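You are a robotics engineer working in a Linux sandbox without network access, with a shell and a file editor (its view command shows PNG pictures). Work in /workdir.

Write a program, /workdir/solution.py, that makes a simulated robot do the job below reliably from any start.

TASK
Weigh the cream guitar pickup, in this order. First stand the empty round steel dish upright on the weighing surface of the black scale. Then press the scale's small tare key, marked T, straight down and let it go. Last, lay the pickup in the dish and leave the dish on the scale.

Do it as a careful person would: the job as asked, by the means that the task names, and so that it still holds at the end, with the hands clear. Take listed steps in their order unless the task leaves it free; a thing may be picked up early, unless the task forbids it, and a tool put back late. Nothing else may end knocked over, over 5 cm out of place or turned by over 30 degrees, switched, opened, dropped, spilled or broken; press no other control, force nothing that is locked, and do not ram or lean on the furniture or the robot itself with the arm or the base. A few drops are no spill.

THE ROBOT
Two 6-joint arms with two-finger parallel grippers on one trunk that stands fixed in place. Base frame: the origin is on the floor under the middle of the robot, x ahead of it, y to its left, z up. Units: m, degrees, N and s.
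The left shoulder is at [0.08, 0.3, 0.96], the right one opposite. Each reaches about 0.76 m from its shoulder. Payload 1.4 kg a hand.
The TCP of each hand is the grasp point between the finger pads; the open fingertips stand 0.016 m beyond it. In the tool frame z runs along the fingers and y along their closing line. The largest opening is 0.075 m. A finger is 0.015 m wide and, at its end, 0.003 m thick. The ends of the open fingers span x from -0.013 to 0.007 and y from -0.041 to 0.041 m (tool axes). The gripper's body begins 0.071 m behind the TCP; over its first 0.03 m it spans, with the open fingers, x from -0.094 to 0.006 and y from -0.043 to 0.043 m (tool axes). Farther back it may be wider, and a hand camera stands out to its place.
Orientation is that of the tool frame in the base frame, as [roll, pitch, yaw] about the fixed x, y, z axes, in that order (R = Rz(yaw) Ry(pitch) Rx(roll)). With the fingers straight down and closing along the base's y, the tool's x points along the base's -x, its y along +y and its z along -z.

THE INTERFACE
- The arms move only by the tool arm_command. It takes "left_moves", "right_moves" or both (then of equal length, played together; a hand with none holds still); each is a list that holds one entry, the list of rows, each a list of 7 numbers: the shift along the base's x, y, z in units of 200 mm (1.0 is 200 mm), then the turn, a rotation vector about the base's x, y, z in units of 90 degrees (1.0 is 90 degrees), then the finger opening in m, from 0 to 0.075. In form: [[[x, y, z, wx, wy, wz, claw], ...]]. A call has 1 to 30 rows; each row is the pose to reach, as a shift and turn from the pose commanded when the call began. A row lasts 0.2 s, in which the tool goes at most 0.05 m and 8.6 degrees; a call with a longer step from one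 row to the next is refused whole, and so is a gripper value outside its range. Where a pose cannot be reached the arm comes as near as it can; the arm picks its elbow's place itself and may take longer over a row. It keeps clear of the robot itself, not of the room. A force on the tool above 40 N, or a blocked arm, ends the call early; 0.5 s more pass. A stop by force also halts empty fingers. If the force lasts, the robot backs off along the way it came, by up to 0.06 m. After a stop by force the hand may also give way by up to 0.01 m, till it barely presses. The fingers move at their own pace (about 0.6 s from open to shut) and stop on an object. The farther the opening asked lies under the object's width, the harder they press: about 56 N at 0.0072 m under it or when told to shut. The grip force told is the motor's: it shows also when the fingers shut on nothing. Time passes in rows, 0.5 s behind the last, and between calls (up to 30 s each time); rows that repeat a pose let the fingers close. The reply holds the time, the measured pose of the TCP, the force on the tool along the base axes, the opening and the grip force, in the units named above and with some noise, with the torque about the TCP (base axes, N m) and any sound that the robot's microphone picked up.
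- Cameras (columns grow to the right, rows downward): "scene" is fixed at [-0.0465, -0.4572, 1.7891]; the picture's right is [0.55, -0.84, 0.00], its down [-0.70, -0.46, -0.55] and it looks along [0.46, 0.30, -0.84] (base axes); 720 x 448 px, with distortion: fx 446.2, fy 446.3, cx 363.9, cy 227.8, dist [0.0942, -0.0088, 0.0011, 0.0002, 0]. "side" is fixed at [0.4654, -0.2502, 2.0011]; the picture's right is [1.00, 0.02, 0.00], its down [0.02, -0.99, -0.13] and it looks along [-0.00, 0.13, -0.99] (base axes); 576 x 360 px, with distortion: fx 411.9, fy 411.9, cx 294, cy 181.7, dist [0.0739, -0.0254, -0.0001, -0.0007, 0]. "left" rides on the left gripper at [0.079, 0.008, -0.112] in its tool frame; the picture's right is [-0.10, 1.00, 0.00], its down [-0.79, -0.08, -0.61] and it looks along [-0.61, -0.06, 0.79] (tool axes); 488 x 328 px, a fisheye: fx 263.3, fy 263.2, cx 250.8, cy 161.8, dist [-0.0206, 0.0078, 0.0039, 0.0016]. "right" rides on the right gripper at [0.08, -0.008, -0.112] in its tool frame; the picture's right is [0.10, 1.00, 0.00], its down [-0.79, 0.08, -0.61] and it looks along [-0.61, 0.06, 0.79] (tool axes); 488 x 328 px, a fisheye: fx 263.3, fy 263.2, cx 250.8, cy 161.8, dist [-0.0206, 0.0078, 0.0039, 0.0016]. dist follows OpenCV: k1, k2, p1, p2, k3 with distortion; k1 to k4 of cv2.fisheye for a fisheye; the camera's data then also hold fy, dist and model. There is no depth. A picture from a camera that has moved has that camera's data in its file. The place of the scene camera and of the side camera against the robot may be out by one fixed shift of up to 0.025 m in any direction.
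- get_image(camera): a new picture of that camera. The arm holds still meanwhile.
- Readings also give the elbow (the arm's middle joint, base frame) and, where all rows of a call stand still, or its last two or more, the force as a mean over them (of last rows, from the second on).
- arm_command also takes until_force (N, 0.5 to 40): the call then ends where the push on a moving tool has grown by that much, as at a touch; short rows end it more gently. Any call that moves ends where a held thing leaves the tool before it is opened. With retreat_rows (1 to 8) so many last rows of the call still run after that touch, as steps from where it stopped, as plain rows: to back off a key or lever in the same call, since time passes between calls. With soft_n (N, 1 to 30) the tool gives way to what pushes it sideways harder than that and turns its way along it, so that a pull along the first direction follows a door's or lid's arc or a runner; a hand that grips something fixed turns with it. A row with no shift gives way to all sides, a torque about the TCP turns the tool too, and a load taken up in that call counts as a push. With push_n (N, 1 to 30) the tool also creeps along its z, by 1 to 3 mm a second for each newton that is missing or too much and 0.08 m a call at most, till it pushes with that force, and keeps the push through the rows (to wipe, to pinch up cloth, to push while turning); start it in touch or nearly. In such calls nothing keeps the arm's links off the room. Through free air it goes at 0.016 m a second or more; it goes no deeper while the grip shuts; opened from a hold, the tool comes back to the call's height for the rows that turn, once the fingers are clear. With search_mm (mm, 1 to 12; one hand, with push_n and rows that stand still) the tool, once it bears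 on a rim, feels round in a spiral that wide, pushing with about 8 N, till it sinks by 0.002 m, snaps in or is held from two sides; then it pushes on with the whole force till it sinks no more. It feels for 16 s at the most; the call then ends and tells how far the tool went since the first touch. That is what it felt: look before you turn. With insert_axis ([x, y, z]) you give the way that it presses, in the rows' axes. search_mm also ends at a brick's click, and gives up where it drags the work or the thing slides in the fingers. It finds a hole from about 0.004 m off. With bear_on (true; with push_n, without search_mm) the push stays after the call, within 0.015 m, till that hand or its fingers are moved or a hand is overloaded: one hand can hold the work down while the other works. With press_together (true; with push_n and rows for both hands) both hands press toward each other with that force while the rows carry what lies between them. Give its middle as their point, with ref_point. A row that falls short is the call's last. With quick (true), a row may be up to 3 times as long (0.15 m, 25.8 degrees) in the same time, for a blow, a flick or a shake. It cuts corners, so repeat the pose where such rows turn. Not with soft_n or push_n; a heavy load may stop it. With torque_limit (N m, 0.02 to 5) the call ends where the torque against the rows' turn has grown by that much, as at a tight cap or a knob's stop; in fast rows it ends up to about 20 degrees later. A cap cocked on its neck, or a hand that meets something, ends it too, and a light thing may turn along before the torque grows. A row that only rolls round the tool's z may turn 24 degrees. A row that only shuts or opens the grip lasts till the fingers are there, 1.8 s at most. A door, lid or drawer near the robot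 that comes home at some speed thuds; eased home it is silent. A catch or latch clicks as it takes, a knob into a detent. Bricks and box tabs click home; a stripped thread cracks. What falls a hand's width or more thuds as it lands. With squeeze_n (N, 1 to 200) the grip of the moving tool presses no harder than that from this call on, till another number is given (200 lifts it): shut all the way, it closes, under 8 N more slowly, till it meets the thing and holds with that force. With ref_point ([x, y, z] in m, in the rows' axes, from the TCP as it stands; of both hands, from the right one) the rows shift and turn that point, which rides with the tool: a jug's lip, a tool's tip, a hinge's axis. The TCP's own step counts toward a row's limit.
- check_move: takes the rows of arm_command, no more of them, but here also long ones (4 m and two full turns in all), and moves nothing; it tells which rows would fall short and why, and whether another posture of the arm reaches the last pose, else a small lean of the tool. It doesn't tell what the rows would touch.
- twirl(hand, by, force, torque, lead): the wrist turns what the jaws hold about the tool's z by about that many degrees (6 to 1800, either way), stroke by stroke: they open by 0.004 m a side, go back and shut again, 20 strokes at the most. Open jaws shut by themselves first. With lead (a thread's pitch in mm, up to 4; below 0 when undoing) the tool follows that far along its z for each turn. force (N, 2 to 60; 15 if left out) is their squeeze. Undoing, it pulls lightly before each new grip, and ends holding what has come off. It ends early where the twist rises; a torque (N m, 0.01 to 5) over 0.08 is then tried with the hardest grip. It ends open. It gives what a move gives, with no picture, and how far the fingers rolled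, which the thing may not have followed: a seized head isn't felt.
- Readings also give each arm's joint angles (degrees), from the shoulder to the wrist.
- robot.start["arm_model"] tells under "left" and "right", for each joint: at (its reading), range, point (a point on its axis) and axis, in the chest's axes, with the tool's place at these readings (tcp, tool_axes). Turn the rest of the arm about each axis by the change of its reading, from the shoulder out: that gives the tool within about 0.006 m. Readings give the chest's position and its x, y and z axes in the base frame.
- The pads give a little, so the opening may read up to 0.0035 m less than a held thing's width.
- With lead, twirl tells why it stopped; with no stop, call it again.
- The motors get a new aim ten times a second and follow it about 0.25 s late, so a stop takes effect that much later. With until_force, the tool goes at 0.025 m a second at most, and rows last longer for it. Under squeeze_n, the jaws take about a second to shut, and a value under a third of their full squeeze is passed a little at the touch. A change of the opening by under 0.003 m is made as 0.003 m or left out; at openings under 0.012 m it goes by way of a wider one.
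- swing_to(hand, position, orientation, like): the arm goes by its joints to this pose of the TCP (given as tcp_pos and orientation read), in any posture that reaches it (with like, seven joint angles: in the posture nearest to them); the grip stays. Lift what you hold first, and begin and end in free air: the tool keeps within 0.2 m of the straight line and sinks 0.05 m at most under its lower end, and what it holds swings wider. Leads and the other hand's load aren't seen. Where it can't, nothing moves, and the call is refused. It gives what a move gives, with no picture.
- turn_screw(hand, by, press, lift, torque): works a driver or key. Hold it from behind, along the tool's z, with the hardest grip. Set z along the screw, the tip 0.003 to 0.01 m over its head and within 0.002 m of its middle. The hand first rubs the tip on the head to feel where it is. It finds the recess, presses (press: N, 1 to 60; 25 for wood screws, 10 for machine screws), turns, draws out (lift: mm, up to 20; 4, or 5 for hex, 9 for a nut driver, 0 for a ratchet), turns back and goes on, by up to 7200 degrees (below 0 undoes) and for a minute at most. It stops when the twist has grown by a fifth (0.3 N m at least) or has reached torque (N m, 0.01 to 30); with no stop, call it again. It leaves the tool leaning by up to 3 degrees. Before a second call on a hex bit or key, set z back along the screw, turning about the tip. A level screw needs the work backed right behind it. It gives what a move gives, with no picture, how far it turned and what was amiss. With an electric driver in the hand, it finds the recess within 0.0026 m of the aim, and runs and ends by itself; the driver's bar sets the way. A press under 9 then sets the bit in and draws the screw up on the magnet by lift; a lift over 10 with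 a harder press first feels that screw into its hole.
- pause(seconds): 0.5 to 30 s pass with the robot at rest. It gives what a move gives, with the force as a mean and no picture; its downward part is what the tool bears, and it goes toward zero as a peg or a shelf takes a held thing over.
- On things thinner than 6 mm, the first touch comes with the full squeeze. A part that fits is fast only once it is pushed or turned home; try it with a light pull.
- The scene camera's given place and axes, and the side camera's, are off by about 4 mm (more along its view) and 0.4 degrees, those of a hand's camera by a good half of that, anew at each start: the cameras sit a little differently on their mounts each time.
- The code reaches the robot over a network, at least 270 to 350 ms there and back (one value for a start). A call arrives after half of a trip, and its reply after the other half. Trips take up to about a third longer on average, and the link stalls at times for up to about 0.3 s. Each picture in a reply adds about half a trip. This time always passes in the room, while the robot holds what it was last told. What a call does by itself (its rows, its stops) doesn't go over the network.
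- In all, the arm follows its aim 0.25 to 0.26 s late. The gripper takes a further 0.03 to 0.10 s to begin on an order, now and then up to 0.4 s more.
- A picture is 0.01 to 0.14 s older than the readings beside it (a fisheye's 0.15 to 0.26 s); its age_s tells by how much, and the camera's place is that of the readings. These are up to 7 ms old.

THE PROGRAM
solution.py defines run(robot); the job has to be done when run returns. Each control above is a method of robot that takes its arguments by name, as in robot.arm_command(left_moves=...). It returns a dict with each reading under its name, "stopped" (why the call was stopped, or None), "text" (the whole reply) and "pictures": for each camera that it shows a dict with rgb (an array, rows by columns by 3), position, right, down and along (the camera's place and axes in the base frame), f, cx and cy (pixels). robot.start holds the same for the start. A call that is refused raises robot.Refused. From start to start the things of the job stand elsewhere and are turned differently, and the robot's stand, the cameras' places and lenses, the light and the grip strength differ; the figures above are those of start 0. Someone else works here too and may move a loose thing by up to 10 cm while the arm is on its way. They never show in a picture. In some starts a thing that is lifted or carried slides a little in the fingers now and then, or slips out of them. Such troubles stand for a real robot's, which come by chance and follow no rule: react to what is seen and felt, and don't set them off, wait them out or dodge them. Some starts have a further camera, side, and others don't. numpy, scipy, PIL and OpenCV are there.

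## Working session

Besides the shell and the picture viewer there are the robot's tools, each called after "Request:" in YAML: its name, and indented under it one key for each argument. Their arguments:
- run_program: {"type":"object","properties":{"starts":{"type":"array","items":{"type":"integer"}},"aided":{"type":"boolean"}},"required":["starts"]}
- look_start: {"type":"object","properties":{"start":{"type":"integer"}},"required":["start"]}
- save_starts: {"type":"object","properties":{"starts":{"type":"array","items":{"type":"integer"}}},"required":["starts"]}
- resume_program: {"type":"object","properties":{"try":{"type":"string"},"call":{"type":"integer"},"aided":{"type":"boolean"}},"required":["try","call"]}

Start 0 reads:
time: 0.0
left_tcp_pos: [0.3977, 0.3007, 0.8853]
left_orientation: [-179.5, 0.1, -179.9]
left_ft_force: [-0.9, 0.8, -0.1]
left_ft_torque: [0.01, -0.02, -0.03]
left_finger_gap: 0.0751
left_grasp_force: 0.0
left_joint angles: [-0.3, 26.7, 0.0, 93.2, 60.0, 89.5, -0.3]
left_elbow: [0.199, 0.301, 1.1961]
right_tcp_pos: [0.2683, -0.5846, 0.8854]
right_orientation: [-179.4, -0.1, 179.8]
right_ft_force: [0.9, -0.2, -0.5]
right_ft_torque: [0.02, -0.03, -0.02]
right_finger_gap: 0.0751
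right_grasp_force: 0.0
right_joint angles: [-48.2, 26.2, 0.0, 93.9, 59.5, 90.5, -48.0]
right_elbow: [0.151, -0.402, 1.1971]
chest position: [-0.0001, -0.0, 0.96]
chest axes: [[1.0, 0.0, 0.0], [0.0, 1.0, 0.0], [0.0, 0.0, 1.0]]
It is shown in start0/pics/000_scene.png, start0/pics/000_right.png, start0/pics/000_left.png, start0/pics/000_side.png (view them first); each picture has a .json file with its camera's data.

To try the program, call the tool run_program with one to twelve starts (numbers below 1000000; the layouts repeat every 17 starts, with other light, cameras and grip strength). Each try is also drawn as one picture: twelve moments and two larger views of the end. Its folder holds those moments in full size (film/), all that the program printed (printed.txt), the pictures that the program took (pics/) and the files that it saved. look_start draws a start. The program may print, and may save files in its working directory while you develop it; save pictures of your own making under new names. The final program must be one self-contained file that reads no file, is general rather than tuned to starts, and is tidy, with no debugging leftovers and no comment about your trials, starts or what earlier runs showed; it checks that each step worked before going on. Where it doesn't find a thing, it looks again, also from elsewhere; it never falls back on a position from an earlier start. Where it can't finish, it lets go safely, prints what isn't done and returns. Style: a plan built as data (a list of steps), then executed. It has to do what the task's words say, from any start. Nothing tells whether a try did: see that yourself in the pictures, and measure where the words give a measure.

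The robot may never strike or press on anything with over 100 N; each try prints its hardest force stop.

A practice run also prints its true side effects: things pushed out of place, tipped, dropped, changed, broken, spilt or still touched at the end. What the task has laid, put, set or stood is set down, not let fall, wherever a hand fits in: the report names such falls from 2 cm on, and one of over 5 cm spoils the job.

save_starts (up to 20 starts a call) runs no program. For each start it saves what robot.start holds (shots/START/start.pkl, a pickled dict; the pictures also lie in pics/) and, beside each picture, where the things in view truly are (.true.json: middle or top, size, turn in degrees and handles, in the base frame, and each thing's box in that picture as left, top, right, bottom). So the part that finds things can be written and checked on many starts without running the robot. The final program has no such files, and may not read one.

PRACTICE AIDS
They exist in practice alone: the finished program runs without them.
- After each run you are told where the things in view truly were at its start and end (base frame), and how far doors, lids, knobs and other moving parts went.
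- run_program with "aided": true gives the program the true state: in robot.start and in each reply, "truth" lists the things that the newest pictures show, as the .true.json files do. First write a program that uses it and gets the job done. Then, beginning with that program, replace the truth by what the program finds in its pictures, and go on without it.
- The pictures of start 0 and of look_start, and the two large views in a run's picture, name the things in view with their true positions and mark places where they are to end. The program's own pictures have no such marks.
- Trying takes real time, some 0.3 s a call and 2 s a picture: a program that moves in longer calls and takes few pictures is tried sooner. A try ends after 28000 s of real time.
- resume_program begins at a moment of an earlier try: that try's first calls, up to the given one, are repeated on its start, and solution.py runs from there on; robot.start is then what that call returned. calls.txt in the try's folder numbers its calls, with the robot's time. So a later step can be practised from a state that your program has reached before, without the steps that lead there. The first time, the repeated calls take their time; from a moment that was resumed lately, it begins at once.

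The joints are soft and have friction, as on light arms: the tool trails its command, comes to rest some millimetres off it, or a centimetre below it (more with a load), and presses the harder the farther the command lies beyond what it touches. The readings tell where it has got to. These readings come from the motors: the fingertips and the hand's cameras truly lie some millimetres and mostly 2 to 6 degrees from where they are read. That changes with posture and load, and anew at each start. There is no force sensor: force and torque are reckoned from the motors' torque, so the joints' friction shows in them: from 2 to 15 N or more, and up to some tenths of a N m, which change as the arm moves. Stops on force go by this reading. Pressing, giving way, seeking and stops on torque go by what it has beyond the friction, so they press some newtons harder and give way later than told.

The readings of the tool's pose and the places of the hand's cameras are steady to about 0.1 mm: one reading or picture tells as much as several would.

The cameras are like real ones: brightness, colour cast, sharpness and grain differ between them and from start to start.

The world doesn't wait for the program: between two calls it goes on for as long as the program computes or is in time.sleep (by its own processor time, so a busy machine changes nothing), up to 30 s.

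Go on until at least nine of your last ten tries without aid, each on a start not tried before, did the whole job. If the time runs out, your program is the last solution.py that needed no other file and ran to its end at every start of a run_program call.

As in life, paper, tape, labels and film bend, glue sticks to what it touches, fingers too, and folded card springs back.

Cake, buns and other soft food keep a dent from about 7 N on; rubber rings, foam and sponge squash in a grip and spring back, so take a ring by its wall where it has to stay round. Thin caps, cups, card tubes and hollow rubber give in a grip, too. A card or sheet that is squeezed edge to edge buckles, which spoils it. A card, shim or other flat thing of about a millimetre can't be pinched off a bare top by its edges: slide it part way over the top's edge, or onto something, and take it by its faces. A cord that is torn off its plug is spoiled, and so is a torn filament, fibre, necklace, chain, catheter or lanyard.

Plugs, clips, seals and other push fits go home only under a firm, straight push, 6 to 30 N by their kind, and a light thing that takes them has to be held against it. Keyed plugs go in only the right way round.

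```bash
cd /workdir && ls -laR . | head -50 && for f in start0/pics/*.json; do echo $f; cat $f; echo; done; nproc; python3 -c "import cv2, numpy, scipy, sys; print(cv2.__version__, numpy.__version__, scipy.__version__, sys.version)"
```

```text
.:
total 16
drwxr-xr-x  4 agent agent 4096 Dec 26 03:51 .
drwxr-xr-x 22 root  root  4096 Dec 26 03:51 ..
drwxr-xr-x  2 agent agent 4096 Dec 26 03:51 pics
drwxr-xr-x  3 agent agent 4096 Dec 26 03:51 start0

./pics:
total 8
drwxr-xr-x 2 agent agent 4096 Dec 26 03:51 .
drwxr-xr-x 4 agent agent 4096 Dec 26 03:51 ..

./start0:
total 12
drwxr-xr-x 3 agent agent 4096 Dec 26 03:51 .
drwxr-xr-x 4 agent agent 4096 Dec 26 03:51 ..
drwxr-xr-x 2 agent agent 4096 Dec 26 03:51 pics

./start0/pics:
total 1128
drwxr-xr-x 2 agent agent   4096 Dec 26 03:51 .
drwxr-xr-x 3 agent agent   4096 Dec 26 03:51 ..
-rw-r--r-- 1 agent agent    274 Jan  1  1970 000_left.json
-rw-r--r-- 1 agent agent 224002 Jan  1  1970 000_left.png
-rw-r--r-- 1 agent agent    275 Jan  1  1970 000_right.json
-rw-r--r-- 1 agent agent 209407 Jan  1  1970 000_right.png
-rw-r--r-- 1 agent agent    278 Jan  1  1970 000_scene.json
-rw-r--r-- 1 agent agent 409053 Jan  1  1970 000_scene.png
-rw-r--r-- 1 agent agent    278 Jan  1  1970 000_side.json
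-rw-r--r-- 1 agent agent 281108 Jan  1  1970 000_side.png
start0/pics/000_left.json
{"position": [0.3174, 0.3089, 0.996], "right": [0.0965, 0.9953, -0.0091], "down": [0.7858, -0.0706, 0.6144], "along": [0.6109, -0.0665, -0.789], "f": 263.3, "cx": 250.8, "cy": 161.8, "fy": 263.2, "dist": [-0.0206, 0.0078, 0.0039, 0.0016], "model": "fisheye", "age_s": 0.232}
start0/pics/000_right.json
{"position": [0.1903, -0.5914, 0.9978], "right": [-0.0932, 0.9956, -0.0113], "down": [0.7882, 0.0807, 0.6102], "along": [0.6084, 0.048, -0.7921], "f": 263.3, "cx": 250.8, "cy": 161.8, "fy": 263.2, "dist": [-0.0206, 0.0078, 0.0039, 0.0016], "model": "fisheye", "age_s": 0.231}
start0/pics/000_scene.json
{"position": [-0.0465, -0.4572, 1.7891], "right": [0.5489, -0.8359, 0.0], "down": [-0.6995, -0.4593, -0.5475], "along": [0.4577, 0.3005, -0.8368], "f": 446.2, "cx": 363.9, "cy": 227.8, "fy": 446.3, "dist": [0.0942, -0.0088, 0.0011, 0.0002, 0], "model": "radial", "age_s": 0.042}
start0/pics/000_side.json
{"position": [0.4654, -0.2502, 2.0011], "right": [0.9998, 0.0214, 0.0], "down": [0.0212, -0.9912, -0.1305], "along": [-0.0028, 0.1305, -0.9914], "f": 411.9, "cx": 294.0, "cy": 181.7, "fy": 411.9, "dist": [0.0739, -0.0254, -0.0001, -0.0007, 0], "model": "radial", "age_s": 0.046}
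2
4.12.0 2.3.5 1.16.1 3.13.15 (main, Aug  5 2026, 12:25:43) [GCC 15.3.0]
```

View /workdir/start0/pics/000_scene.png

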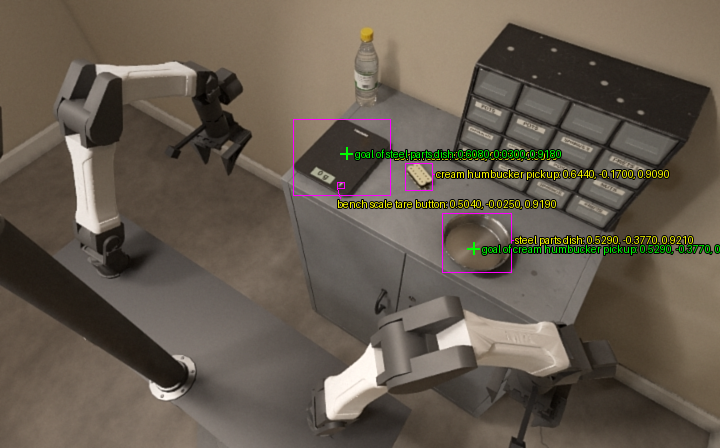

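View /workdir/start0/pics/000_right.png

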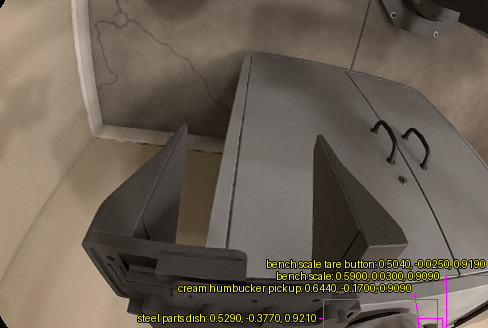

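View /workdir/start0/pics/000_left.png

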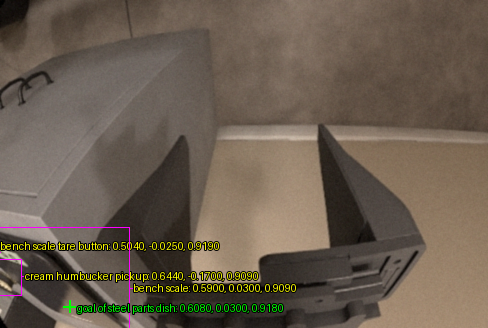

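View /workdir/start0/pics/000_side.png

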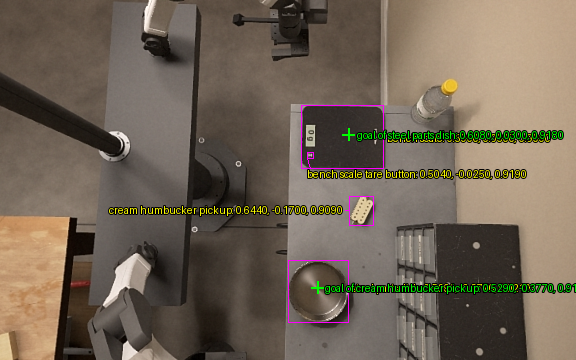

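Request:
save_starts:
  starts: [0,1,2,3,4,5,6,7,8,9,10,11,12,13,14,15,16]

```text
shots/0: start.pkl, pics/000_scene.true.json, pics/000_right.true.json, pics/000_left.true.json, pics/000_side.true.json
shots/1: start.pkl, pics/000_scene.true.json, pics/000_right.true.json, pics/000_left.true.json, pics/000_side.true.json
shots/2: start.pkl, pics/000_scene.true.json, pics/000_right.true.json, pics/000_left.true.json, pics/000_side.true.json
shots/3: start.pkl, pics/000_scene.true.json, pics/000_right.true.json, pics/000_left.true.json, pics/000_side.true.json
shots/4: start.pkl, pics/000_scene.true.json, pics/000_right.true.json, pics/000_left.true.json, pics/000_side.true.json
shots/5: start.pkl, pics/000_scene.true.json, pics/000_right.true.json, pics/000_left.true.json, pics/000_side.true.json
shots/6: start.pkl, pics/000_scene.true.json, pics/000_right.true.json, pics/000_left.true.json, pics/000_side.true.json
shots/7: start.pkl, pics/000_scene.true.json, pics/000_right.true.json, pics/000_left.true.json, pics/000_side.true.json
shots/8: start.pkl, pics/000_scene.true.json, pics/000_right.true.json, pics/000_left.true.json, pics/000_side.true.json
shots/9: start.pkl, pics/000_scene.true.json, pics/000_right.true.json, pics/000_left.true.json, pics/000_side.true.json
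shots/10: start.pkl, pics/000_scene.true.json, pics/000_right.true.json, pics/000_left.true.json, pics/000_side.true.json
shots/11: start.pkl, pics/000_scene.true.json, pics/000_right.true.json, pics/000_left.true.json, pics/000_side.true.json
shots/12: start.pkl, pics/000_scene.true.json, pics/000_right.true.json, pics/000_left.true.json, pics/000_side.true.json
shots/13: start.pkl, pics/000_scene.true.json, pics/000_right.true.json, pics/000_left.true.json, pics/000_side.true.json
shots/14: start.pkl, pics/000_scene.true.json, pics/000_right.true.json, pics/000_left.true.json, pics/000_side.true.json
shots/15: start.pkl, pics/000_scene.true.json, pics/000_right.true.json, pics/000_left.true.json, pics/000_side.true.json
shots/16: start.pkl, pics/000_scene.true.json, pics/000_right.true.json, pics/000_left.true.json, pics/000_side.true.json
```

```bash
cd /workdir && ls shots/0 shots/0/pics && cat shots/0/pics/000_scene.true.json && python3 -c "
import pickle, pprint, numpy as np
d=pickle.load(open('shots/0/start.pkl','rb'))
for k,v in d.items():
    if k=='pictures':
        for c,p in v.items():
            print(c,{kk:(vv.shape if kk=='rgb' else vv) for kk,vv in p.items()})
    else: print(k, repr(v))
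"
```

```text
shots/0:
pics
start.pkl

shots/0/pics:
000_left.json
000_left.png
000_left.true.json
000_right.json
000_right.png
000_right.true.json
000_scene.json
000_scene.png
000_scene.true.json
000_side.json
000_side.png
000_side.true.json
{"time_s": 0.0, "things": [{"name": "steel parts dish", "centre": [0.529, -0.377, 0.921], "size": [0.15, 0.146, 0.042], "yaw": -102.0, "tilt": 0, "foot_top_z": [0.9, 0.942], "box": [442, 213, 511, 272]}, {"name": "bench scale pan", "top": [0.608, 0.03, 0.918], "size": [0.146, 0.14], "yaw": -90.0}, {"name": "bench scale tare button", "centre": [0.504, -0.025, 0.919], "handles": [[0.504, -0.025, 0.921]], "moves": "slides", "axis": [0.0, 0.0, -1.0], "now": -0.0, "shut_open": [0.0, 0.002], "box": [337, 182, 344, 188]}, {"name": "cream humbucker pickup", "centre": [0.644, -0.17, 0.909], "size": [0.083, 0.036, 0.018], "yaw": 64.0, "tilt": 0, "foot_top_z": [0.9, 0.918], "box": [405, 163, 432, 190]}, {"name": "parts dish", "top": [0.529, -0.377, 0.914], "size": [0.094, 0.094], "yaw": -102.0}, {"name": "bench scale", "centre": [0.59, 0.03, 0.909], "size": [0.17, 0.22, 0.018], "yaw": -90.0, "tilt": 0, "foot_top_z": [0.9, 0.918], "box": [293, 119, 390, 195]}]}stopped None
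text 'time: 0.0\nleft_tcp_pos: [0.3977, 0.3007, 0.8853]\nleft_orientation: [-179.5, 0.1, -179.9]\nleft_ft_force: [-0.9, 0.8, -0.1]\nleft_ft_torque: [0.01, -0.02, -0.03]\nleft_finger_gap: 0.0751\nleft_grasp_force: 0.0\nleft_joint angles: [-0.3, 26.7, 0.0, 93.2, 60.0, 89.5, -0.3]\nleft_elbow: [0.199, 0.301, 1.1961]\nright_tcp_pos: [0.2683, -0.5846, 0.8854]\nright_orientation: [-179.4, -0.1, 179.8]\nright_ft_force: [0.9, -0.2, -0.5]\nright_ft_torque: [0.02, -0.03, -0.02]\nright_finger_gap: 0.0751\nright_grasp_force: 0.0\nright_joint angles: [-48.2, 26.2, 0.0, 93.9, 59.5, 90.5, -48.0]\nright_elbow: [0.151, -0.402, 1.1971]\nchest position: [-0.0001, -0.0, 0.96]\nchest axes: [[1.0, 0.0, 0.0], [0.0, 1.0, 0.0], [0.0, 0.0, 1.0]]'
time 0.0
left_tcp_pos [0.3977, 0.3007, 0.8853]
left_orientation [-179.5, 0.1, -179.9]
left_ft_force [-0.9, 0.8, -0.1]
left_ft_torque [0.01, -0.02, -0.03]
left_finger_gap 0.0751
left_grasp_force 0.0
left_joint angles [-0.3, 26.7, 0.0, 93.2, 60.0, 89.5, -0.3]
left_elbow [0.199, 0.301, 1.1961]
right_tcp_pos [0.2683, -0.5846, 0.8854]
right_orientation [-179.4, -0.1, 179.8]
right_ft_force [0.9, -0.2, -0.5]
right_ft_torque [0.02, -0.03, -0.02]
right_finger_gap 0.0751
right_grasp_force 0.0
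right_joint angles [-48.2, 26.2, 0.0, 93.9, 59.5, 90.5, -48.0]
right_elbow [0.151, -0.402, 1.1971]
chest position [-0.0001, -0.0, 0.96]
chest axes [[1.0, 0.0, 0.0], [0.0, 1.0, 0.0], [0.0, 0.0, 1.0]]
scene {'position': array([-0.0465, -0.4572,  1.7891]), 'right': array([ 0.5489, -0.8359,  0.    ]), 'down': array([-0.6995, -0.4593, -0.5475]), 'along': array([ 0.4577,  0.3005, -0.8368]), 'f': 446.2, 'cx': 363.9, 'cy': 227.8, 'fy': 446.3, 'dist': array([ 0.0942, -0.0088,  0.0011,  0.0002,  0.    ]), 'model': 'radial', 'age_s': 0.042, 'rgb': (448, 720, 3)}
right {'position': array([ 0.1903, -0.5914,  0.9978]), 'right': array([-0.0932,  0.9956, -0.0113]), 'down': array([0.7882, 0.0807, 0.6102]), 'along': array([ 0.6084,  0.048 , -0.7921]), 'f': 263.3, 'cx': 250.8, 'cy': 161.8, 'fy': 263.2, 'dist': array([-0.0206,  0.0078,  0.0039,  0.0016]), 'model': 'fisheye', 'age_s': 0.231, 'rgb': (328, 488, 3)}
left {'position': array([0.3174, 0.3089, 0.996 ]), 'right': array([ 0.0965,  0.9953, -0.0091]), 'down': array([ 0.7858, -0.0706,  0.6144]), 'along': array([ 0.6109, -0.0665, -0.789 ]), 'f': 263.3, 'cx': 250.8, 'cy': 161.8, 'fy': 263.2, 'dist': array([-0.0206,  0.0078,  0.0039,  0.0016]), 'model': 'fisheye', 'age_s': 0.232, 'rgb': (328, 488, 3)}
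side {'position': array([ 0.4654, -0.2502,  2.0011]), 'right': array([0.9998, 0.0214, 0.    ]), 'down': array([ 0.0212, -0.9912, -0.1305]), 'along': array([-0.0028,  0.1305, -0.9914]), 'f': 411.9, 'cx': 294.0, 'cy': 181.7, 'fy': 411.9, 'dist': array([ 0.0739, -0.0254, -0.0001, -0.0007,  0.    ]), 'model': 'radial', 'age_s': 0.046, 'rgb': (360, 576, 3)}
arm_model {'left': {'at': [-0.34, 26.73, 0.0, 93.19, 59.96, 89.46, -0.25], 'range': [[-148.0, 173.0], [-88.0, 118.0], [0.0, 0.0], [2.0, 175.0], [-88.0, 88.0], [2.0, 178.0], [-118.0, 118.0]], 'point': [[0.06, 0.3, -0.0409], [0.08, 0.3001, 0.0], [0.08, 0.3001, 0.0], [0.1988, 0.3008, 0.2358], [0.441, 0.3022, 0.1656], [0.4807, 0.3025, 0.0917], [0.4413, 0.3019, 0.0563]], 'axis': [[0.0, 0.0, -1.0], [-0.0059, 1.0, 0.0], [0.0, 0.0, 0.0], [-0.0059, 1.0, 0.0], [-0.0059, 1.0, 0.0], [1.0, 0.0059, 0.0021], [-0.0022, 0.0094, 1.0]], 'slides': [False, False, False, False, False, False, False], 'tcp': [0.3975, 0.3006, -0.0748], 'tool_axes': [[-1.0, -0.0015, -0.0022], [-0.0015, 1.0, -0.0094], [0.0022, -0.0094, -1.0]]}, 'right': {'at': [-48.25, 26.23, 0.0, 93.88, 59.45, 90.48, -48.03], 'range': [[-148.0, 173.0], [-88.0, 118.0], [0.0, 0.0], [2.0, 175.0], [-88.0, 88.0], [2.0, 178.0], [-118.0, 118.0]], 'point': [[0.06, -0.3, -0.0409], [0.0733, -0.3149, 0.0], [0.0733, -0.3149, 0.0], [0.151, -0.4019, 0.2368], [0.3122, -0.5825, 0.1658], [0.3389, -0.6124, 0.0921], [0.3125, -0.5834, 0.0565]], 'axis': [[0.0, 0.0, 1.0], [0.746, 0.6659, 0.0], [0.0, 0.0, 0.0], [0.746, 0.6659, 0.0], [0.746, 0.6659, 0.0], [-0.6659, 0.746, -0.0077], [-0.0011, -0.0113, -0.9999]], 'slides': [False, False, False, False, False, False, False], 'tcp': [0.2684, -0.5847, -0.0744], 'tool_axes': [[-1.0, 0.0039, 0.0011], [0.0039, 0.9999, -0.0113], [-0.0011, -0.0113, -0.9999]]}}
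```

```bash
cd /workdir && python3 -c "
import json,pickle
for s in range(17):
    d=pickle.load(open(f'shots/{s}/start.pkl','rb'))
    t=json.load(open(f'shots/{s}/pics/000_scene.true.json'))
    print(s, list(d['pictures']), d['left_tcp_pos'], d['right_tcp_pos'], d['chest position'] if 'chest position' in d else None, d['pictures']['scene']['position'], d['pictures']['scene']['rgb'].shape)
    for o in (t if isinstance(t,list) else t.get('things',t)):
        print('    ',o)
"
```

```text
0 ['scene', 'right', 'left', 'side'] [0.3977, 0.3007, 0.8853] [0.2683, -0.5846, 0.8854] [-0.0001, -0.0, 0.96] [-0.0465 -0.4572  1.7891] (448, 720, 3)
     {'name': 'steel parts dish', 'centre': [0.529, -0.377, 0.921], 'size': [0.15, 0.146, 0.042], 'yaw': -102.0, 'tilt': 0, 'foot_top_z': [0.9, 0.942], 'box': [442, 213, 511, 272]}
     {'name': 'bench scale pan', 'top': [0.608, 0.03, 0.918], 'size': [0.146, 0.14], 'yaw': -90.0}
     {'name': 'bench scale tare button', 'centre': [0.504, -0.025, 0.919], 'handles': [[0.504, -0.025, 0.921]], 'moves': 'slides', 'axis': [0.0, 0.0, -1.0], 'now': -0.0, 'shut_open': [0.0, 0.002], 'box': [337, 182, 344, 188]}
     {'name': 'cream humbucker pickup', 'centre': [0.644, -0.17, 0.909], 'size': [0.083, 0.036, 0.018], 'yaw': 64.0, 'tilt': 0, 'foot_top_z': [0.9, 0.918], 'box': [405, 163, 432, 190]}
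     {'name': 'parts dish', 'top': [0.529, -0.377, 0.914], 'size': [0.094, 0.094], 'yaw': -102.0}
     {'name': 'bench scale', 'centre': [0.59, 0.03, 0.909], 'size': [0.17, 0.22, 0.018], 'yaw': -90.0, 'tilt': 0, 'foot_top_z': [0.9, 0.918], 'box': [293, 119, 390, 195]}
1 ['scene', 'right', 'left', 'side'] [0.3981, 0.2997, 0.8861] [0.267, -0.5876, 0.8882] [-0.0, -0.0, 0.9598] [ 0.0721 -1.0266  1.9121] (448, 720, 3)
     {'name': 'steel parts dish', 'centre': [0.636, -0.367, 0.921], 'size': [0.15, 0.146, 0.042], 'yaw': -14.0, 'tilt': 0, 'foot_top_z': [0.9, 0.942], 'box': [433, 222, 502, 279]}
     {'name': 'bench scale pan', 'top': [0.608, 0.016, 0.918], 'size': [0.146, 0.14], 'yaw': -90.0}
     {'name': 'bench scale tare button', 'centre': [0.504, -0.039, 0.919], 'handles': [[0.504, -0.039, 0.921]], 'moves': 'slides', 'axis': [0.0, 0.0, -1.0], 'now': -0.0, 'shut_open': [0.0, 0.002], 'box': [349, 176, 356, 182]}
     {'name': 'cream humbucker pickup', 'centre': [0.687, -0.21, 0.909], 'size': [0.083, 0.036, 0.018], 'yaw': 98.0, 'tilt': 0, 'foot_top_z': [0.9, 0.918], 'box': [435, 191, 463, 218]}
     {'name': 'parts dish', 'top': [0.636, -0.367, 0.914], 'size': [0.094, 0.094], 'yaw': -14.0}
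     {'name': 'bench scale', 'centre': [0.59, 0.016, 0.909], 'size': [0.17, 0.22, 0.018], 'yaw': -90.0, 'tilt': 0, 'foot_top_z': [0.9, 0.918], 'box': [324, 128, 424, 189]}
2 ['scene', 'right', 'left', 'side'] [0.397, 0.2998, 0.8851] [0.2054, -0.6205, 0.8855] [-0.0, 0.0001, 0.9599] [ 0.1156 -0.7445  1.7421] (448, 720, 3)
     {'name': 'steel parts dish', 'centre': [0.537, -0.456, 0.921], 'size': [0.15, 0.146, 0.042], 'yaw': 104.0, 'tilt': 0, 'foot_top_z': [0.9, 0.942], 'box': [413, 225, 483, 287]}
     {'name': 'bench scale pan', 'top': [0.608, -0.138, 0.918], 'size': [0.146, 0.14], 'yaw': -90.0}
     {'name': 'bench scale tare button', 'centre': [0.504, -0.193, 0.919], 'handles': [[0.504, -0.193, 0.921]], 'moves': 'slides', 'axis': [0.0, 0.0, -1.0], 'now': -0.0, 'shut_open': [0.0, 0.002], 'box': [364, 186, 371, 192]}
     {'name': 'cream humbucker pickup', 'centre': [0.596, -0.29, 0.909], 'size': [0.083, 0.036, 0.018], 'yaw': -56.0, 'tilt': 0, 'foot_top_z': [0.9, 0.918], 'box': [404, 189, 437, 212]}
     {'name': 'parts dish', 'top': [0.537, -0.456, 0.914], 'size': [0.094, 0.094], 'yaw': 104.0}
3 ['scene', 'right', 'left', 'side'] [0.3973, 0.3006, 0.8854] [0.2643, -0.5854, 0.8852] [-0.0, 0.0001, 0.9598] [0.383  0.4994 1.7502] (448, 720, 3)
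     {'name': 'steel parts dish', 'centre': [0.589, -0.345, 0.921], 'size': [0.15, 0.146, 0.042], 'yaw': 10.0, 'tilt': 0, 'foot_top_z': [0.9, 0.942], 'box': [287, 179, 363, 237]}
     {'name': 'bench scale pan', 'top': [0.608, 0.019, 0.918], 'size': [0.146, 0.14], 'yaw': -90.0}
     {'name': 'bench scale tare button', 'centre': [0.504, -0.036, 0.919], 'handles': [[0.504, -0.036, 0.921]], 'moves': 'slides', 'axis': [0.0, 0.0, -1.0], 'now': -0.0, 'shut_open': [0.0, 0.002], 'box': [336, 342, 346, 352]}
     {'name': 'cream humbucker pickup', 'centre': [0.532, -0.194, 0.909], 'size': [0.083, 0.036, 0.018], 'yaw': 104.0, 'tilt': 0, 'foot_top_z': [0.9, 0.918], 'box': [330, 258, 352, 296]}
     {'name': 'parts dish', 'top': [0.589, -0.345, 0.914], 'size': [0.094, 0.094], 'yaw': 10.0}
     {'name': 'bench scale', 'centre': [0.59, 0.019, 0.909], 'size': [0.17, 0.22, 0.018], 'yaw': -90.0, 'tilt': 0, 'foot_top_z': [0.9, 0.918], 'box': [199, 320, 356, 431]}
4 ['scene', 'right', 'left', 'side'] [0.3971, 0.2998, 0.8852] [0.2508, -0.5997, 0.8827] [0.0001, 0.0001, 0.96] [0.6813 0.5865 1.6328] (448, 720, 3)
     {'name': 'steel parts dish', 'centre': [0.614, -0.358, 0.921], 'size': [0.15, 0.146, 0.042], 'yaw': 29.0, 'tilt': 0, 'foot_top_z': [0.9, 0.942], 'box': [202, 195, 281, 251]}
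     {'name': 'bench scale pan', 'top': [0.572, -0.02, 0.918], 'size': [0.146, 0.14], 'yaw': -90.0}
     {'name': 'bench scale tare button', 'centre': [0.468, -0.075, 0.919], 'handles': [[0.468, -0.075, 0.921]], 'moves': 'slides', 'axis': [0.0, 0.0, -1.0], 'now': -0.0, 'shut_open': [0.0, 0.002], 'box': [354, 305, 365, 314]}
     {'name': 'cream humbucker pickup', 'centre': [0.501, -0.218, 0.909], 'size': [0.083, 0.036, 0.018], 'yaw': 178.0, 'tilt': 0, 'foot_top_z': [0.9, 0.918], 'box': [296, 251, 341, 277]}
     {'name': 'parts dish', 'top': [0.614, -0.358, 0.914], 'size': [0.094, 0.094], 'yaw': 29.0}
     {'name': 'bench scale', 'centre': [0.554, -0.02, 0.909], 'size': [0.17, 0.22, 0.018], 'yaw': -90.0, 'tilt': 0, 'foot_top_z': [0.9, 0.918], 'box': [240, 298, 400, 412]}
5 ['scene', 'right', 'left', 'side'] [0.3974, 0.2999, 0.8844] [0.266, -0.5865, 0.8776] [-0.0001, 0.0, 0.9601] [0.4152 0.4309 1.8016] (448, 720, 3)
     {'name': 'steel parts dish', 'centre': [0.557, -0.399, 0.921], 'size': [0.15, 0.146, 0.042], 'yaw': 123.0, 'tilt': 0, 'foot_top_z': [0.9, 0.942], 'box': [293, 154, 367, 213]}
     {'name': 'bench scale pan', 'top': [0.608, 0.012, 0.918], 'size': [0.146, 0.14], 'yaw': -90.0}
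     {'name': 'bench scale tare button', 'centre': [0.504, -0.043, 0.919], 'handles': [[0.504, -0.043, 0.921]], 'moves': 'slides', 'axis': [0.0, 0.0, -1.0], 'now': -0.0, 'shut_open': [0.0, 0.002], 'box': [332, 339, 342, 349]}
     {'name': 'cream humbucker pickup', 'centre': [0.625, -0.155, 0.909], 'size': [0.083, 0.036, 0.018], 'yaw': 149.0, 'tilt': 0, 'foot_top_z': [0.9, 0.918], 'box': [258, 270, 299, 305]}
     {'name': 'parts dish', 'top': [0.557, -0.399, 0.914], 'size': [0.094, 0.094], 'yaw': 123.0}
     {'name': 'bench scale', 'centre': [0.59, 0.012, 0.909], 'size': [0.17, 0.22, 0.018], 'yaw': -90.0, 'tilt': 0, 'foot_top_z': [0.9, 0.918], 'box': [202, 321, 352, 430]}
6 ['scene', 'right', 'left', 'side'] [0.3975, 0.3023, 0.8868] [0.3984, -0.3007, 0.885] [0.0, -0.0001, 0.9602] [0.3867 0.6458 1.4995] (448, 720, 3)
     {'name': 'steel parts dish', 'centre': [0.628, -0.339, 0.921], 'size': [0.15, 0.146, 0.042], 'yaw': -91.0, 'tilt': 0, 'foot_top_z': [0.9, 0.942], 'box': [261, 209, 338, 259]}
     {'name': 'bench scale pan', 'top': [0.608, 0.014, 0.918], 'size': [0.146, 0.14], 'yaw': -90.0}
     {'name': 'bench scale tare button', 'centre': [0.504, -0.041, 0.919], 'handles': [[0.504, -0.041, 0.921]], 'moves': 'slides', 'axis': [0.0, 0.0, -1.0], 'now': -0.0, 'shut_open': [0.0, 0.002], 'box': [335, 338, 346, 347]}
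     {'name': 'cream humbucker pickup', 'centre': [0.692, -0.163, 0.909], 'size': [0.083, 0.036, 0.018], 'yaw': -100.0, 'tilt': 0, 'foot_top_z': [0.9, 0.918], 'box': [225, 275, 261, 311]}
     {'name': 'parts dish', 'top': [0.628, -0.339, 0.914], 'size': [0.094, 0.094], 'yaw': -91.0}
     {'name': 'bench scale', 'centre': [0.59, 0.014, 0.909], 'size': [0.17, 0.22, 0.018], 'yaw': -90.0, 'tilt': 0, 'foot_top_z': [0.9, 0.918], 'box': [182, 322, 357, 417]}
     {'name': 'bottom left parts cabinet drawer', 'centre': [0.813, -0.264, 0.929], 'handles': [[0.73, -0.264, 0.945]], 'moves': 'slides', 'axis': [-1.0, 0.0, 0.0], 'now': 0.0, 'shut_open': [0.0, 0.125], 'box': [221, 221, 244, 271]}
     {'name': 'bottom second parts cabinet drawer', 'centre': [0.813, -0.361, 0.929], 'handles': [[0.73, -0.361, 0.945]], 'moves': 'slides', 'axis': [-1.0, 0.0, 0.0], 'now': 0.0, 'shut_open': [0.0, 0.125], 'box': [238, 196, 258, 243]}
     {'name': 'third left parts cabinet drawer', 'centre': [0.813, -0.264, 1.002], 'handles': [[0.73, -0.264, 1.018]], 'moves': 'slides', 'axis': [-1.0, 0.0, 0.0], 'now': 0.0, 'shut_open': [0.0, 0.125], 'box': [217, 184, 240, 236]}
     {'name': 'third second parts cabinet drawer', 'centre': [0.813, -0.361, 1.002], 'handles': [[0.73, -0.361, 1.018]], 'moves': 'slides', 'axis': [-1.0, 0.0, 0.0], 'now': 0.0, 'shut_open': [0.0, 0.125], 'box': [233, 164, 254, 211]}
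     {'name': 'right cupboard door', 'centre': [0.457, -0.425, 0.47], 'handles': [[0.408, -0.296, 0.558]], 'moves': 'turns', 'axis': [0.0, 0.0, 1.0], 'pivot': [0.448, -0.599, 0.47], 'now': 0.0, 'shut_open': [0.0, 105.0], 'box': [386, 245, 399, 361]}
     {'name': 'tremolo spring', 'centre': [0.8, -0.482, 0.916], 'size': [0.05, 0.008, 0.008], 'yaw': -171.0, 'tilt': 0, 'foot_top_z': [0.912, 0.92]}
     {'name': 'spare bridge post', 'centre': [0.8, -0.459, 0.995], 'size': [0.015, 0.015, 0.019], 'yaw': -171.0, 'tilt': 0, 'foot_top_z': [0.985, 1.004]}
     {'name': 'tremolo spring', 'centre': [0.812, -0.458, 0.916], 'size': [0.05, 0.008, 0.008], 'yaw': -180.0, 'tilt': 0, 'foot_top_z': [0.912, 0.92]}
     {'name': 'bottom third parts cabinet drawer', 'centre': [0.813, -0.458, 0.929], 'handles': [[0.73, -0.458, 0.945]], 'moves': 'slides', 'axis': [-1.0, 0.0, 0.0], 'now': 0.0, 'shut_open': [0.0, 0.125], 'box': [252, 178, 270, 220]}
     {'name': 'spare bridge post', 'centre': [0.812, -0.435, 0.995], 'size': [0.015, 0.015, 0.019], 'yaw': 180.0, 'tilt': 0, 'foot_top_z': [0.985, 1.004]}
7 ['scene', 'right', 'left', 'side'] [0.3941, 0.3005, 0.8905] [0.2382, -0.6027, 0.8863] [-0.0, -0.0001, 0.9601] [0.2712 0.6615 1.5311] (448, 720, 3)
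     {'name': 'steel parts dish', 'centre': [0.524, -0.393, 0.921], 'size': [0.15, 0.146, 0.042], 'yaw': -161.0, 'tilt': 0, 'foot_top_z': [0.9, 0.942], 'box': [346, 153, 399, 187]}
     {'name': 'bench scale pan', 'top': [0.608, -0.061, 0.918], 'size': [0.146, 0.14], 'yaw': -90.0}
     {'name': 'bench scale tare button', 'centre': [0.504, -0.116, 0.919], 'handles': [[0.504, -0.116, 0.921]], 'moves': 'slides', 'axis': [0.0, 0.0, -1.0], 'now': -0.0, 'shut_open': [0.0, 0.002], 'box': [349, 229, 357, 235]}
     {'name': 'cream humbucker pickup', 'centre': [0.571, -0.197, 0.909], 'size': [0.083, 0.036, 0.018], 'yaw': -154.0, 'tilt': 0, 'foot_top_z': [0.9, 0.918], 'box': [319, 204, 353, 221]}
     {'name': 'parts dish', 'top': [0.524, -0.393, 0.914], 'size': [0.094, 0.094], 'yaw': -161.0}
     {'name': 'bench scale', 'centre': [0.59, -0.061, 0.909], 'size': [0.17, 0.22, 0.018], 'yaw': -90.0, 'tilt': 0, 'foot_top_z': [0.9, 0.918], 'box': [252, 214, 364, 271]}
8 ['scene', 'right', 'left', 'side'] [0.3993, 0.3011, 0.8853] [0.2451, -0.6026, 0.8817] [0.0001, -0.0002, 0.9599] [ 0.1073 -0.6047  1.8119] (448, 720, 3)
     {'name': 'steel parts dish', 'centre': [0.654, -0.394, 0.921], 'size': [0.15, 0.146, 0.042], 'yaw': -20.0, 'tilt': 0, 'foot_top_z': [0.9, 0.942], 'box': [442, 184, 508, 242]}
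     {'name': 'bench scale pan', 'top': [0.603, -0.07, 0.918], 'size': [0.146, 0.14], 'yaw': -90.0}
     {'name': 'bench scale tare button', 'centre': [0.499, -0.125, 0.919], 'handles': [[0.499, -0.125, 0.921]], 'moves': 'slides', 'axis': [0.0, 0.0, -1.0], 'now': -0.0, 'shut_open': [0.0, 0.002], 'box': [346, 182, 353, 188]}
     {'name': 'cream humbucker pickup', 'centre': [0.64, -0.206, 0.909], 'size': [0.083, 0.036, 0.018], 'yaw': -145.0, 'tilt': 0, 'foot_top_z': [0.9, 0.918], 'box': [402, 161, 421, 190]}
     {'name': 'parts dish', 'top': [0.654, -0.394, 0.914], 'size': [0.094, 0.094], 'yaw': -20.0}
     {'name': 'bench scale', 'centre': [0.585, -0.07, 0.909], 'size': [0.17, 0.22, 0.018], 'yaw': -90.0, 'tilt': 0, 'foot_top_z': [0.9, 0.918], 'box': [309, 116, 410, 196]}
9 ['scene', 'right', 'left', 'side'] [0.3986, 0.3029, 0.8854] [0.224, -0.6094, 0.8866] [-0.0, -0.0, 0.96] [ 0.1746 -0.9602  1.5164] (448, 720, 3)
     {'name': 'steel parts dish', 'centre': [0.523, -0.419, 0.921], 'size': [0.15, 0.146, 0.042], 'yaw': -44.0, 'tilt': 0, 'foot_top_z': [0.9, 0.942], 'box': [411, 296, 520, 381]}
     {'name': 'bench scale pan', 'top': [0.608, -0.073, 0.918], 'size': [0.146, 0.14], 'yaw': -90.0}
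     {'name': 'bench scale tare button', 'centre': [0.504, -0.128, 0.919], 'handles': [[0.504, -0.128, 0.921]], 'moves': 'slides', 'axis': [0.0, 0.0, -1.0], 'now': -0.0, 'shut_open': [0.0, 0.002], 'box': [374, 234, 384, 241]}
     {'name': 'cream humbucker pickup', 'centre': [0.514, -0.241, 0.909], 'size': [0.083, 0.036, 0.018], 'yaw': -161.0, 'tilt': 0, 'foot_top_z': [0.9, 0.918], 'box': [386, 261, 430, 294]}
     {'name': 'parts dish', 'top': [0.523, -0.419, 0.914], 'size': [0.094, 0.094], 'yaw': -44.0}
     {'name': 'bench scale', 'centre': [0.59, -0.073, 0.909], 'size': [0.17, 0.22, 0.018], 'yaw': -90.0, 'tilt': 0, 'foot_top_z': [0.9, 0.918], 'box': [345, 187, 479, 250]}
10 ['scene', 'right', 'left', 'side'] [0.3976, 0.3001, 0.8853] [0.1995, -0.6211, 0.8823] [0.0001, 0.0, 0.9601] [ 0.1287 -0.9343  1.5272] (448, 720, 3)
     {'name': 'steel parts dish', 'centre': [0.568, -0.487, 0.921], 'size': [0.15, 0.146, 0.042], 'yaw': 156.0, 'tilt': 0, 'foot_top_z': [0.9, 0.942], 'box': [423, 234, 503, 296]}
     {'name': 'bench scale pan', 'top': [0.608, -0.116, 0.918], 'size': [0.146, 0.14], 'yaw': -90.0}
     {'name': 'bench scale tare button', 'centre': [0.504, -0.171, 0.919], 'handles': [[0.504, -0.171, 0.921]], 'moves': 'slides', 'axis': [0.0, 0.0, -1.0], 'now': -0.0, 'shut_open': [0.0, 0.002], 'box': [357, 190, 364, 195]}
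     {'name': 'cream humbucker pickup', 'centre': [0.535, -0.326, 0.909], 'size': [0.083, 0.036, 0.018], 'yaw': 26.0, 'tilt': 0, 'foot_top_z': [0.9, 0.918], 'box': [389, 216, 418, 244]}
     {'name': 'parts dish', 'top': [0.568, -0.487, 0.914], 'size': [0.094, 0.094], 'yaw': 156.0}
11 ['scene', 'right', 'left', 'side'] [0.3979, 0.3015, 0.8853] [0.258, -0.5891, 0.8863] [-0.0001, -0.0002, 0.96] [ 0.223  -0.7268  1.771 ] (448, 720, 3)
     {'name': 'steel parts dish', 'centre': [0.553, -0.414, 0.921], 'size': [0.15, 0.146, 0.042], 'yaw': 30.0, 'tilt': 0, 'foot_top_z': [0.9, 0.942], 'box': [423, 295, 512, 377]}
     {'name': 'bench scale pan', 'top': [0.608, 0.014, 0.918], 'size': [0.146, 0.14], 'yaw': -90.0}
     {'name': 'bench scale tare button', 'centre': [0.504, -0.041, 0.919], 'handles': [[0.504, -0.041, 0.921]], 'moves': 'slides', 'axis': [0.0, 0.0, -1.0], 'now': -0.0, 'shut_open': [0.0, 0.002], 'box': [353, 196, 362, 202]}
     {'name': 'cream humbucker pickup', 'centre': [0.573, -0.165, 0.909], 'size': [0.083, 0.036, 0.018], 'yaw': -174.0, 'tilt': 0, 'foot_top_z': [0.9, 0.918], 'box': [393, 221, 430, 250]}
     {'name': 'parts dish', 'top': [0.553, -0.414, 0.914], 'size': [0.094, 0.094], 'yaw': 30.0}
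     {'name': 'bench scale', 'centre': [0.59, 0.014, 0.909], 'size': [0.17, 0.22, 0.018], 'yaw': -90.0, 'tilt': 0, 'foot_top_z': [0.9, 0.918], 'box': [328, 136, 442, 212]}
12 ['scene', 'right', 'left', 'side'] [0.3942, 0.3001, 0.8915] [0.2609, -0.5945, 0.8856] [0.0003, -0.0, 0.96] [-0.0956 -0.5932  1.6726] (448, 720, 3)
     {'name': 'steel parts dish', 'centre': [0.612, -0.409, 0.921], 'size': [0.15, 0.146, 0.042], 'yaw': 99.0, 'tilt': 0, 'foot_top_z': [0.9, 0.942], 'box': [488, 284, 583, 360]}
     {'name': 'bench scale pan', 'top': [0.608, 0.031, 0.918], 'size': [0.146, 0.14], 'yaw': -90.0}
     {'name': 'bench scale tare button', 'centre': [0.504, -0.024, 0.919], 'handles': [[0.504, -0.024, 0.921]], 'moves': 'slides', 'axis': [0.0, 0.0, -1.0], 'now': -0.0, 'shut_open': [0.0, 0.002], 'box': [311, 262, 320, 269]}
     {'name': 'cream humbucker pickup', 'centre': [0.586, -0.236, 0.909], 'size': [0.083, 0.036, 0.018], 'yaw': -18.0, 'tilt': 0, 'foot_top_z': [0.9, 0.918], 'box': [414, 277, 455, 310]}
     {'name': 'parts dish', 'top': [0.612, -0.409, 0.914], 'size': [0.094, 0.094], 'yaw': 99.0}
     {'name': 'bench scale', 'centre': [0.59, 0.031, 0.909], 'size': [0.17, 0.22, 0.018], 'yaw': -90.0, 'tilt': 0, 'foot_top_z': [0.9, 0.918], 'box': [258, 193, 385, 279]}
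13 ['scene', 'right', 'left', 'side'] [0.3986, 0.2971, 0.8848] [0.3976, -0.3024, 0.8845] [0.0002, 0.0001, 0.96] [0.1807 0.5453 1.5398] (448, 720, 3)
     {'name': 'steel parts dish', 'centre': [0.632, -0.316, 0.921], 'size': [0.15, 0.146, 0.042], 'yaw': -16.0, 'tilt': 0, 'foot_top_z': [0.9, 0.942], 'box': [333, 151, 387, 187]}
     {'name': 'bench scale pan', 'top': [0.608, 0.013, 0.918], 'size': [0.146, 0.14], 'yaw': -90.0}
     {'name': 'bench scale tare button', 'centre': [0.504, -0.042, 0.919], 'handles': [[0.504, -0.042, 0.921]], 'moves': 'slides', 'axis': [0.0, 0.0, -1.0], 'now': -0.0, 'shut_open': [0.0, 0.002], 'box': [351, 242, 359, 249]}
     {'name': 'cream humbucker pickup', 'centre': [0.676, -0.15, 0.909], 'size': [0.083, 0.036, 0.018], 'yaw': -32.0, 'tilt': 0, 'foot_top_z': [0.9, 0.918], 'box': [305, 192, 328, 214]}
     {'name': 'parts dish', 'top': [0.632, -0.316, 0.914], 'size': [0.094, 0.094], 'yaw': -16.0}
     {'name': 'bench scale', 'centre': [0.59, 0.013, 0.909], 'size': [0.17, 0.22, 0.018], 'yaw': -90.0, 'tilt': 0, 'foot_top_z': [0.9, 0.918], 'box': [250, 216, 368, 271]}
     {'name': 'neck screw', 'centre': [0.778, -0.268, 0.915], 'size': [0.045, 0.008, 0.007], 'yaw': -171.0, 'tilt': 2, 'foot_top_z': [0.91, 0.919]}
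     {'name': 'bottom left parts cabinet drawer', 'centre': [0.813, -0.264, 0.929], 'handles': [[0.73, -0.264, 0.945]], 'moves': 'slides', 'axis': [-1.0, 0.0, 0.0], 'now': 0.0, 'shut_open': [0.0, 0.125], 'box': [307, 149, 327, 182]}
     {'name': 'bottom second parts cabinet drawer', 'centre': [0.813, -0.361, 0.929], 'handles': [[0.73, -0.361, 0.945]], 'moves': 'slides', 'axis': [-1.0, 0.0, 0.0], 'now': 0.0, 'shut_open': [0.0, 0.125], 'box': [325, 134, 344, 164]}
     {'name': 'third left parts cabinet drawer', 'centre': [0.813, -0.264, 1.002], 'handles': [[0.73, -0.264, 1.018]], 'moves': 'slides', 'axis': [-1.0, 0.0, 0.0], 'now': 0.0, 'shut_open': [0.0, 0.125], 'box': [305, 124, 325, 159]}
     {'name': 'third second parts cabinet drawer', 'centre': [0.813, -0.361, 1.002], 'handles': [[0.73, -0.361, 1.018]], 'moves': 'slides', 'axis': [-1.0, 0.0, 0.0], 'now': 0.0, 'shut_open': [0.0, 0.125], 'box': [324, 110, 343, 143]}
     {'name': 'right cupboard door', 'centre': [0.457, -0.425, 0.47], 'handles': [[0.408, -0.296, 0.558]], 'moves': 'turns', 'axis': [0.0, 0.0, 1.0], 'pivot': [0.448, -0.599, 0.47], 'now': 0.0, 'shut_open': [0.0, 105.0], 'box': [396, 155, 453, 379]}
     {'name': 'tremolo spring', 'centre': [0.8, -0.482, 0.916], 'size': [0.05, 0.008, 0.008], 'yaw': -171.0, 'tilt': 0, 'foot_top_z': [0.912, 0.92]}
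     {'name': 'tremolo spring', 'centre': [0.812, -0.458, 0.916], 'size': [0.05, 0.008, 0.008], 'yaw': -180.0, 'tilt': 0, 'foot_top_z': [0.912, 0.92]}
     {'name': 'spare bridge post', 'centre': [0.8, -0.459, 0.995], 'size': [0.015, 0.015, 0.019], 'yaw': -171.0, 'tilt': 0, 'foot_top_z': [0.985, 1.004]}
     {'name': 'bottom third parts cabinet drawer', 'centre': [0.813, -0.458, 0.929], 'handles': [[0.73, -0.458, 0.945]], 'moves': 'slides', 'axis': [-1.0, 0.0, 0.0], 'now': 0.0, 'shut_open': [0.0, 0.125], 'box': [342, 120, 358, 149]}
14 ['scene', 'right', 'left', 'side'] [0.3939, 0.2978, 0.8911] [0.2316, -0.609, 0.8831] [0.0001, 0.0001, 0.9601] [-0.077  -0.6535  1.6586] (448, 720, 3)
     {'name': 'steel parts dish', 'centre': [0.628, -0.487, 0.921], 'size': [0.15, 0.146, 0.042], 'yaw': 10.0, 'tilt': 0, 'foot_top_z': [0.9, 0.942], 'box': [462, 201, 532, 257]}
     {'name': 'bench scale pan', 'top': [0.608, -0.062, 0.918], 'size': [0.146, 0.14], 'yaw': -90.0}
     {'name': 'bench scale tare button', 'centre': [0.504, -0.117, 0.919], 'handles': [[0.504, -0.117, 0.921]], 'moves': 'slides', 'axis': [0.0, 0.0, -1.0], 'now': -0.0, 'shut_open': [0.0, 0.002], 'box': [329, 192, 336, 197]}
     {'name': 'cream humbucker pickup', 'centre': [0.628, -0.232, 0.909], 'size': [0.083, 0.036, 0.018], 'yaw': -87.0, 'tilt': 0, 'foot_top_z': [0.9, 0.918], 'box': [384, 178, 414, 201]}
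     {'name': 'parts dish', 'top': [0.628, -0.487, 0.914], 'size': [0.094, 0.094], 'yaw': 10.0}
     {'name': 'bench scale', 'centre': [0.59, -0.062, 0.909], 'size': [0.17, 0.22, 0.018], 'yaw': -90.0, 'tilt': 0, 'foot_top_z': [0.9, 0.918], 'box': [287, 137, 385, 205]}
15 ['scene', 'right', 'left', 'side'] [0.3963, 0.3025, 0.8858] [0.3981, -0.2998, 0.8844] [-0.0001, -0.0, 0.9598] [0.4533 0.4804 1.7   ] (448, 720, 3)
     {'name': 'steel parts dish', 'centre': [0.629, -0.303, 0.921], 'size': [0.15, 0.146, 0.042], 'yaw': -45.0, 'tilt': 0, 'foot_top_z': [0.9, 0.942], 'box': [238, 178, 320, 242]}
     {'name': 'bench scale pan', 'top': [0.608, 0.011, 0.918], 'size': [0.146, 0.14], 'yaw': -90.0}
     {'name': 'bench scale tare button', 'centre': [0.504, -0.044, 0.919], 'handles': [[0.504, -0.044, 0.921]], 'moves': 'slides', 'axis': [0.0, 0.0, -1.0], 'now': -0.0, 'shut_open': [0.0, 0.002], 'box': [334, 326, 345, 336]}
     {'name': 'cream humbucker pickup', 'centre': [0.694, -0.154, 0.909], 'size': [0.083, 0.036, 0.018], 'yaw': -167.0, 'tilt': 0, 'foot_top_z': [0.9, 0.918], 'box': [208, 265, 258, 293]}
     {'name': 'parts dish', 'top': [0.629, -0.303, 0.914], 'size': [0.094, 0.094], 'yaw': -45.0}
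     {'name': 'bench scale', 'centre': [0.59, 0.011, 0.909], 'size': [0.17, 0.22, 0.018], 'yaw': -90.0, 'tilt': 0, 'foot_top_z': [0.9, 0.918], 'box': [198, 314, 355, 418]}
     {'name': 'bottom left parts cabinet drawer', 'centre': [0.813, -0.264, 0.929], 'handles': [[0.73, -0.264, 0.945]], 'moves': 'slides', 'axis': [-1.0, 0.0, 0.0], 'now': 0.0, 'shut_open': [0.0, 0.125], 'box': [207, 194, 226, 247]}
     {'name': 'bottom second parts cabinet drawer', 'centre': [0.813, -0.361, 0.929], 'handles': [[0.73, -0.361, 0.945]], 'moves': 'slides', 'axis': [-1.0, 0.0, 0.0], 'now': 0.0, 'shut_open': [0.0, 0.125], 'box': [217, 157, 235, 210]}
     {'name': 'third left parts cabinet drawer', 'centre': [0.813, -0.264, 1.002], 'handles': [[0.73, -0.264, 1.018]], 'moves': 'slides', 'axis': [-1.0, 0.0, 0.0], 'now': 0.0, 'shut_open': [0.0, 0.125], 'box': [198, 161, 219, 219]}
     {'name': 'third second parts cabinet drawer', 'centre': [0.813, -0.361, 1.002], 'handles': [[0.73, -0.361, 1.018]], 'moves': 'slides', 'axis': [-1.0, 0.0, 0.0], 'now': 0.0, 'shut_open': [0.0, 0.125], 'box': [209, 127, 229, 181]}
     {'name': 'right cupboard door', 'centre': [0.457, -0.425, 0.47], 'handles': [[0.408, -0.296, 0.558]], 'moves': 'turns', 'axis': [0.0, 0.0, 1.0], 'pivot': [0.448, -0.599, 0.47], 'now': 0.0, 'shut_open': [0.0, 105.0], 'box': [374, 296, 395, 344]}
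     {'name': 'potentiometer', 'centre': [0.794, -0.362, 1.073], 'size': [0.023, 0.028, 0.029], 'yaw': 180.0, 'tilt': 0, 'foot_top_z': [1.058, 1.087]}
     {'name': 'tremolo spring', 'centre': [0.8, -0.482, 0.916], 'size': [0.05, 0.008, 0.008], 'yaw': -171.0, 'tilt': 0, 'foot_top_z': [0.912, 0.92]}
     {'name': 'tremolo spring', 'centre': [0.812, -0.458, 0.916], 'size': [0.05, 0.008, 0.008], 'yaw': -180.0, 'tilt': 0, 'foot_top_z': [0.912, 0.92]}
     {'name': 'spare bridge post', 'centre': [0.8, -0.459, 0.995], 'size': [0.015, 0.015, 0.019], 'yaw': -171.0, 'tilt': 0, 'foot_top_z': [0.985, 1.004]}
     {'name': 'bottom third parts cabinet drawer', 'centre': [0.813, -0.458, 0.929], 'handles': [[0.73, -0.458, 0.945]], 'moves': 'slides', 'axis': [-1.0, 0.0, 0.0], 'now': 0.0, 'shut_open': [0.0, 0.125], 'box': [227, 128, 243, 177]}
16 ['scene', 'right', 'left', 'side'] [0.3978, 0.301, 0.8869] [0.2538, -0.5979, 0.8885] [0.0002, 0.0001, 0.9599] [ 0.696  -0.9391  1.5706] (448, 720, 3)
     {'name': 'steel parts dish', 'centre': [0.57, -0.362, 0.921], 'size': [0.15, 0.146, 0.042], 'yaw': -96.0, 'tilt': 0, 'foot_top_z': [0.9, 0.942], 'box': [318, 315, 425, 404]}
     {'name': 'bench scale pan', 'top': [0.664, -0.02, 0.918], 'size': [0.146, 0.14], 'yaw': -90.0}
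     {'name': 'bench scale tare button', 'centre': [0.56, -0.075, 0.919], 'handles': [[0.56, -0.075, 0.921]], 'moves': 'slides', 'axis': [0.0, 0.0, -1.0], 'now': -0.0, 'shut_open': [0.0, 0.002], 'box': [399, 242, 408, 249]}
     {'name': 'cream humbucker pickup', 'centre': [0.693, -0.285, 0.909], 'size': [0.083, 0.036, 0.018], 'yaw': 90.0, 'tilt': 0, 'foot_top_z': [0.9, 0.918], 'box': [447, 325, 477, 372]}
     {'name': 'parts dish', 'top': [0.57, -0.362, 0.914], 'size': [0.094, 0.094], 'yaw': -96.0}
     {'name': 'bench scale', 'centre': [0.646, -0.02, 0.909], 'size': [0.17, 0.22, 0.018], 'yaw': -90.0, 'tilt': 0, 'foot_top_z': [0.9, 0.918], 'box': [389, 205, 514, 274]}
```

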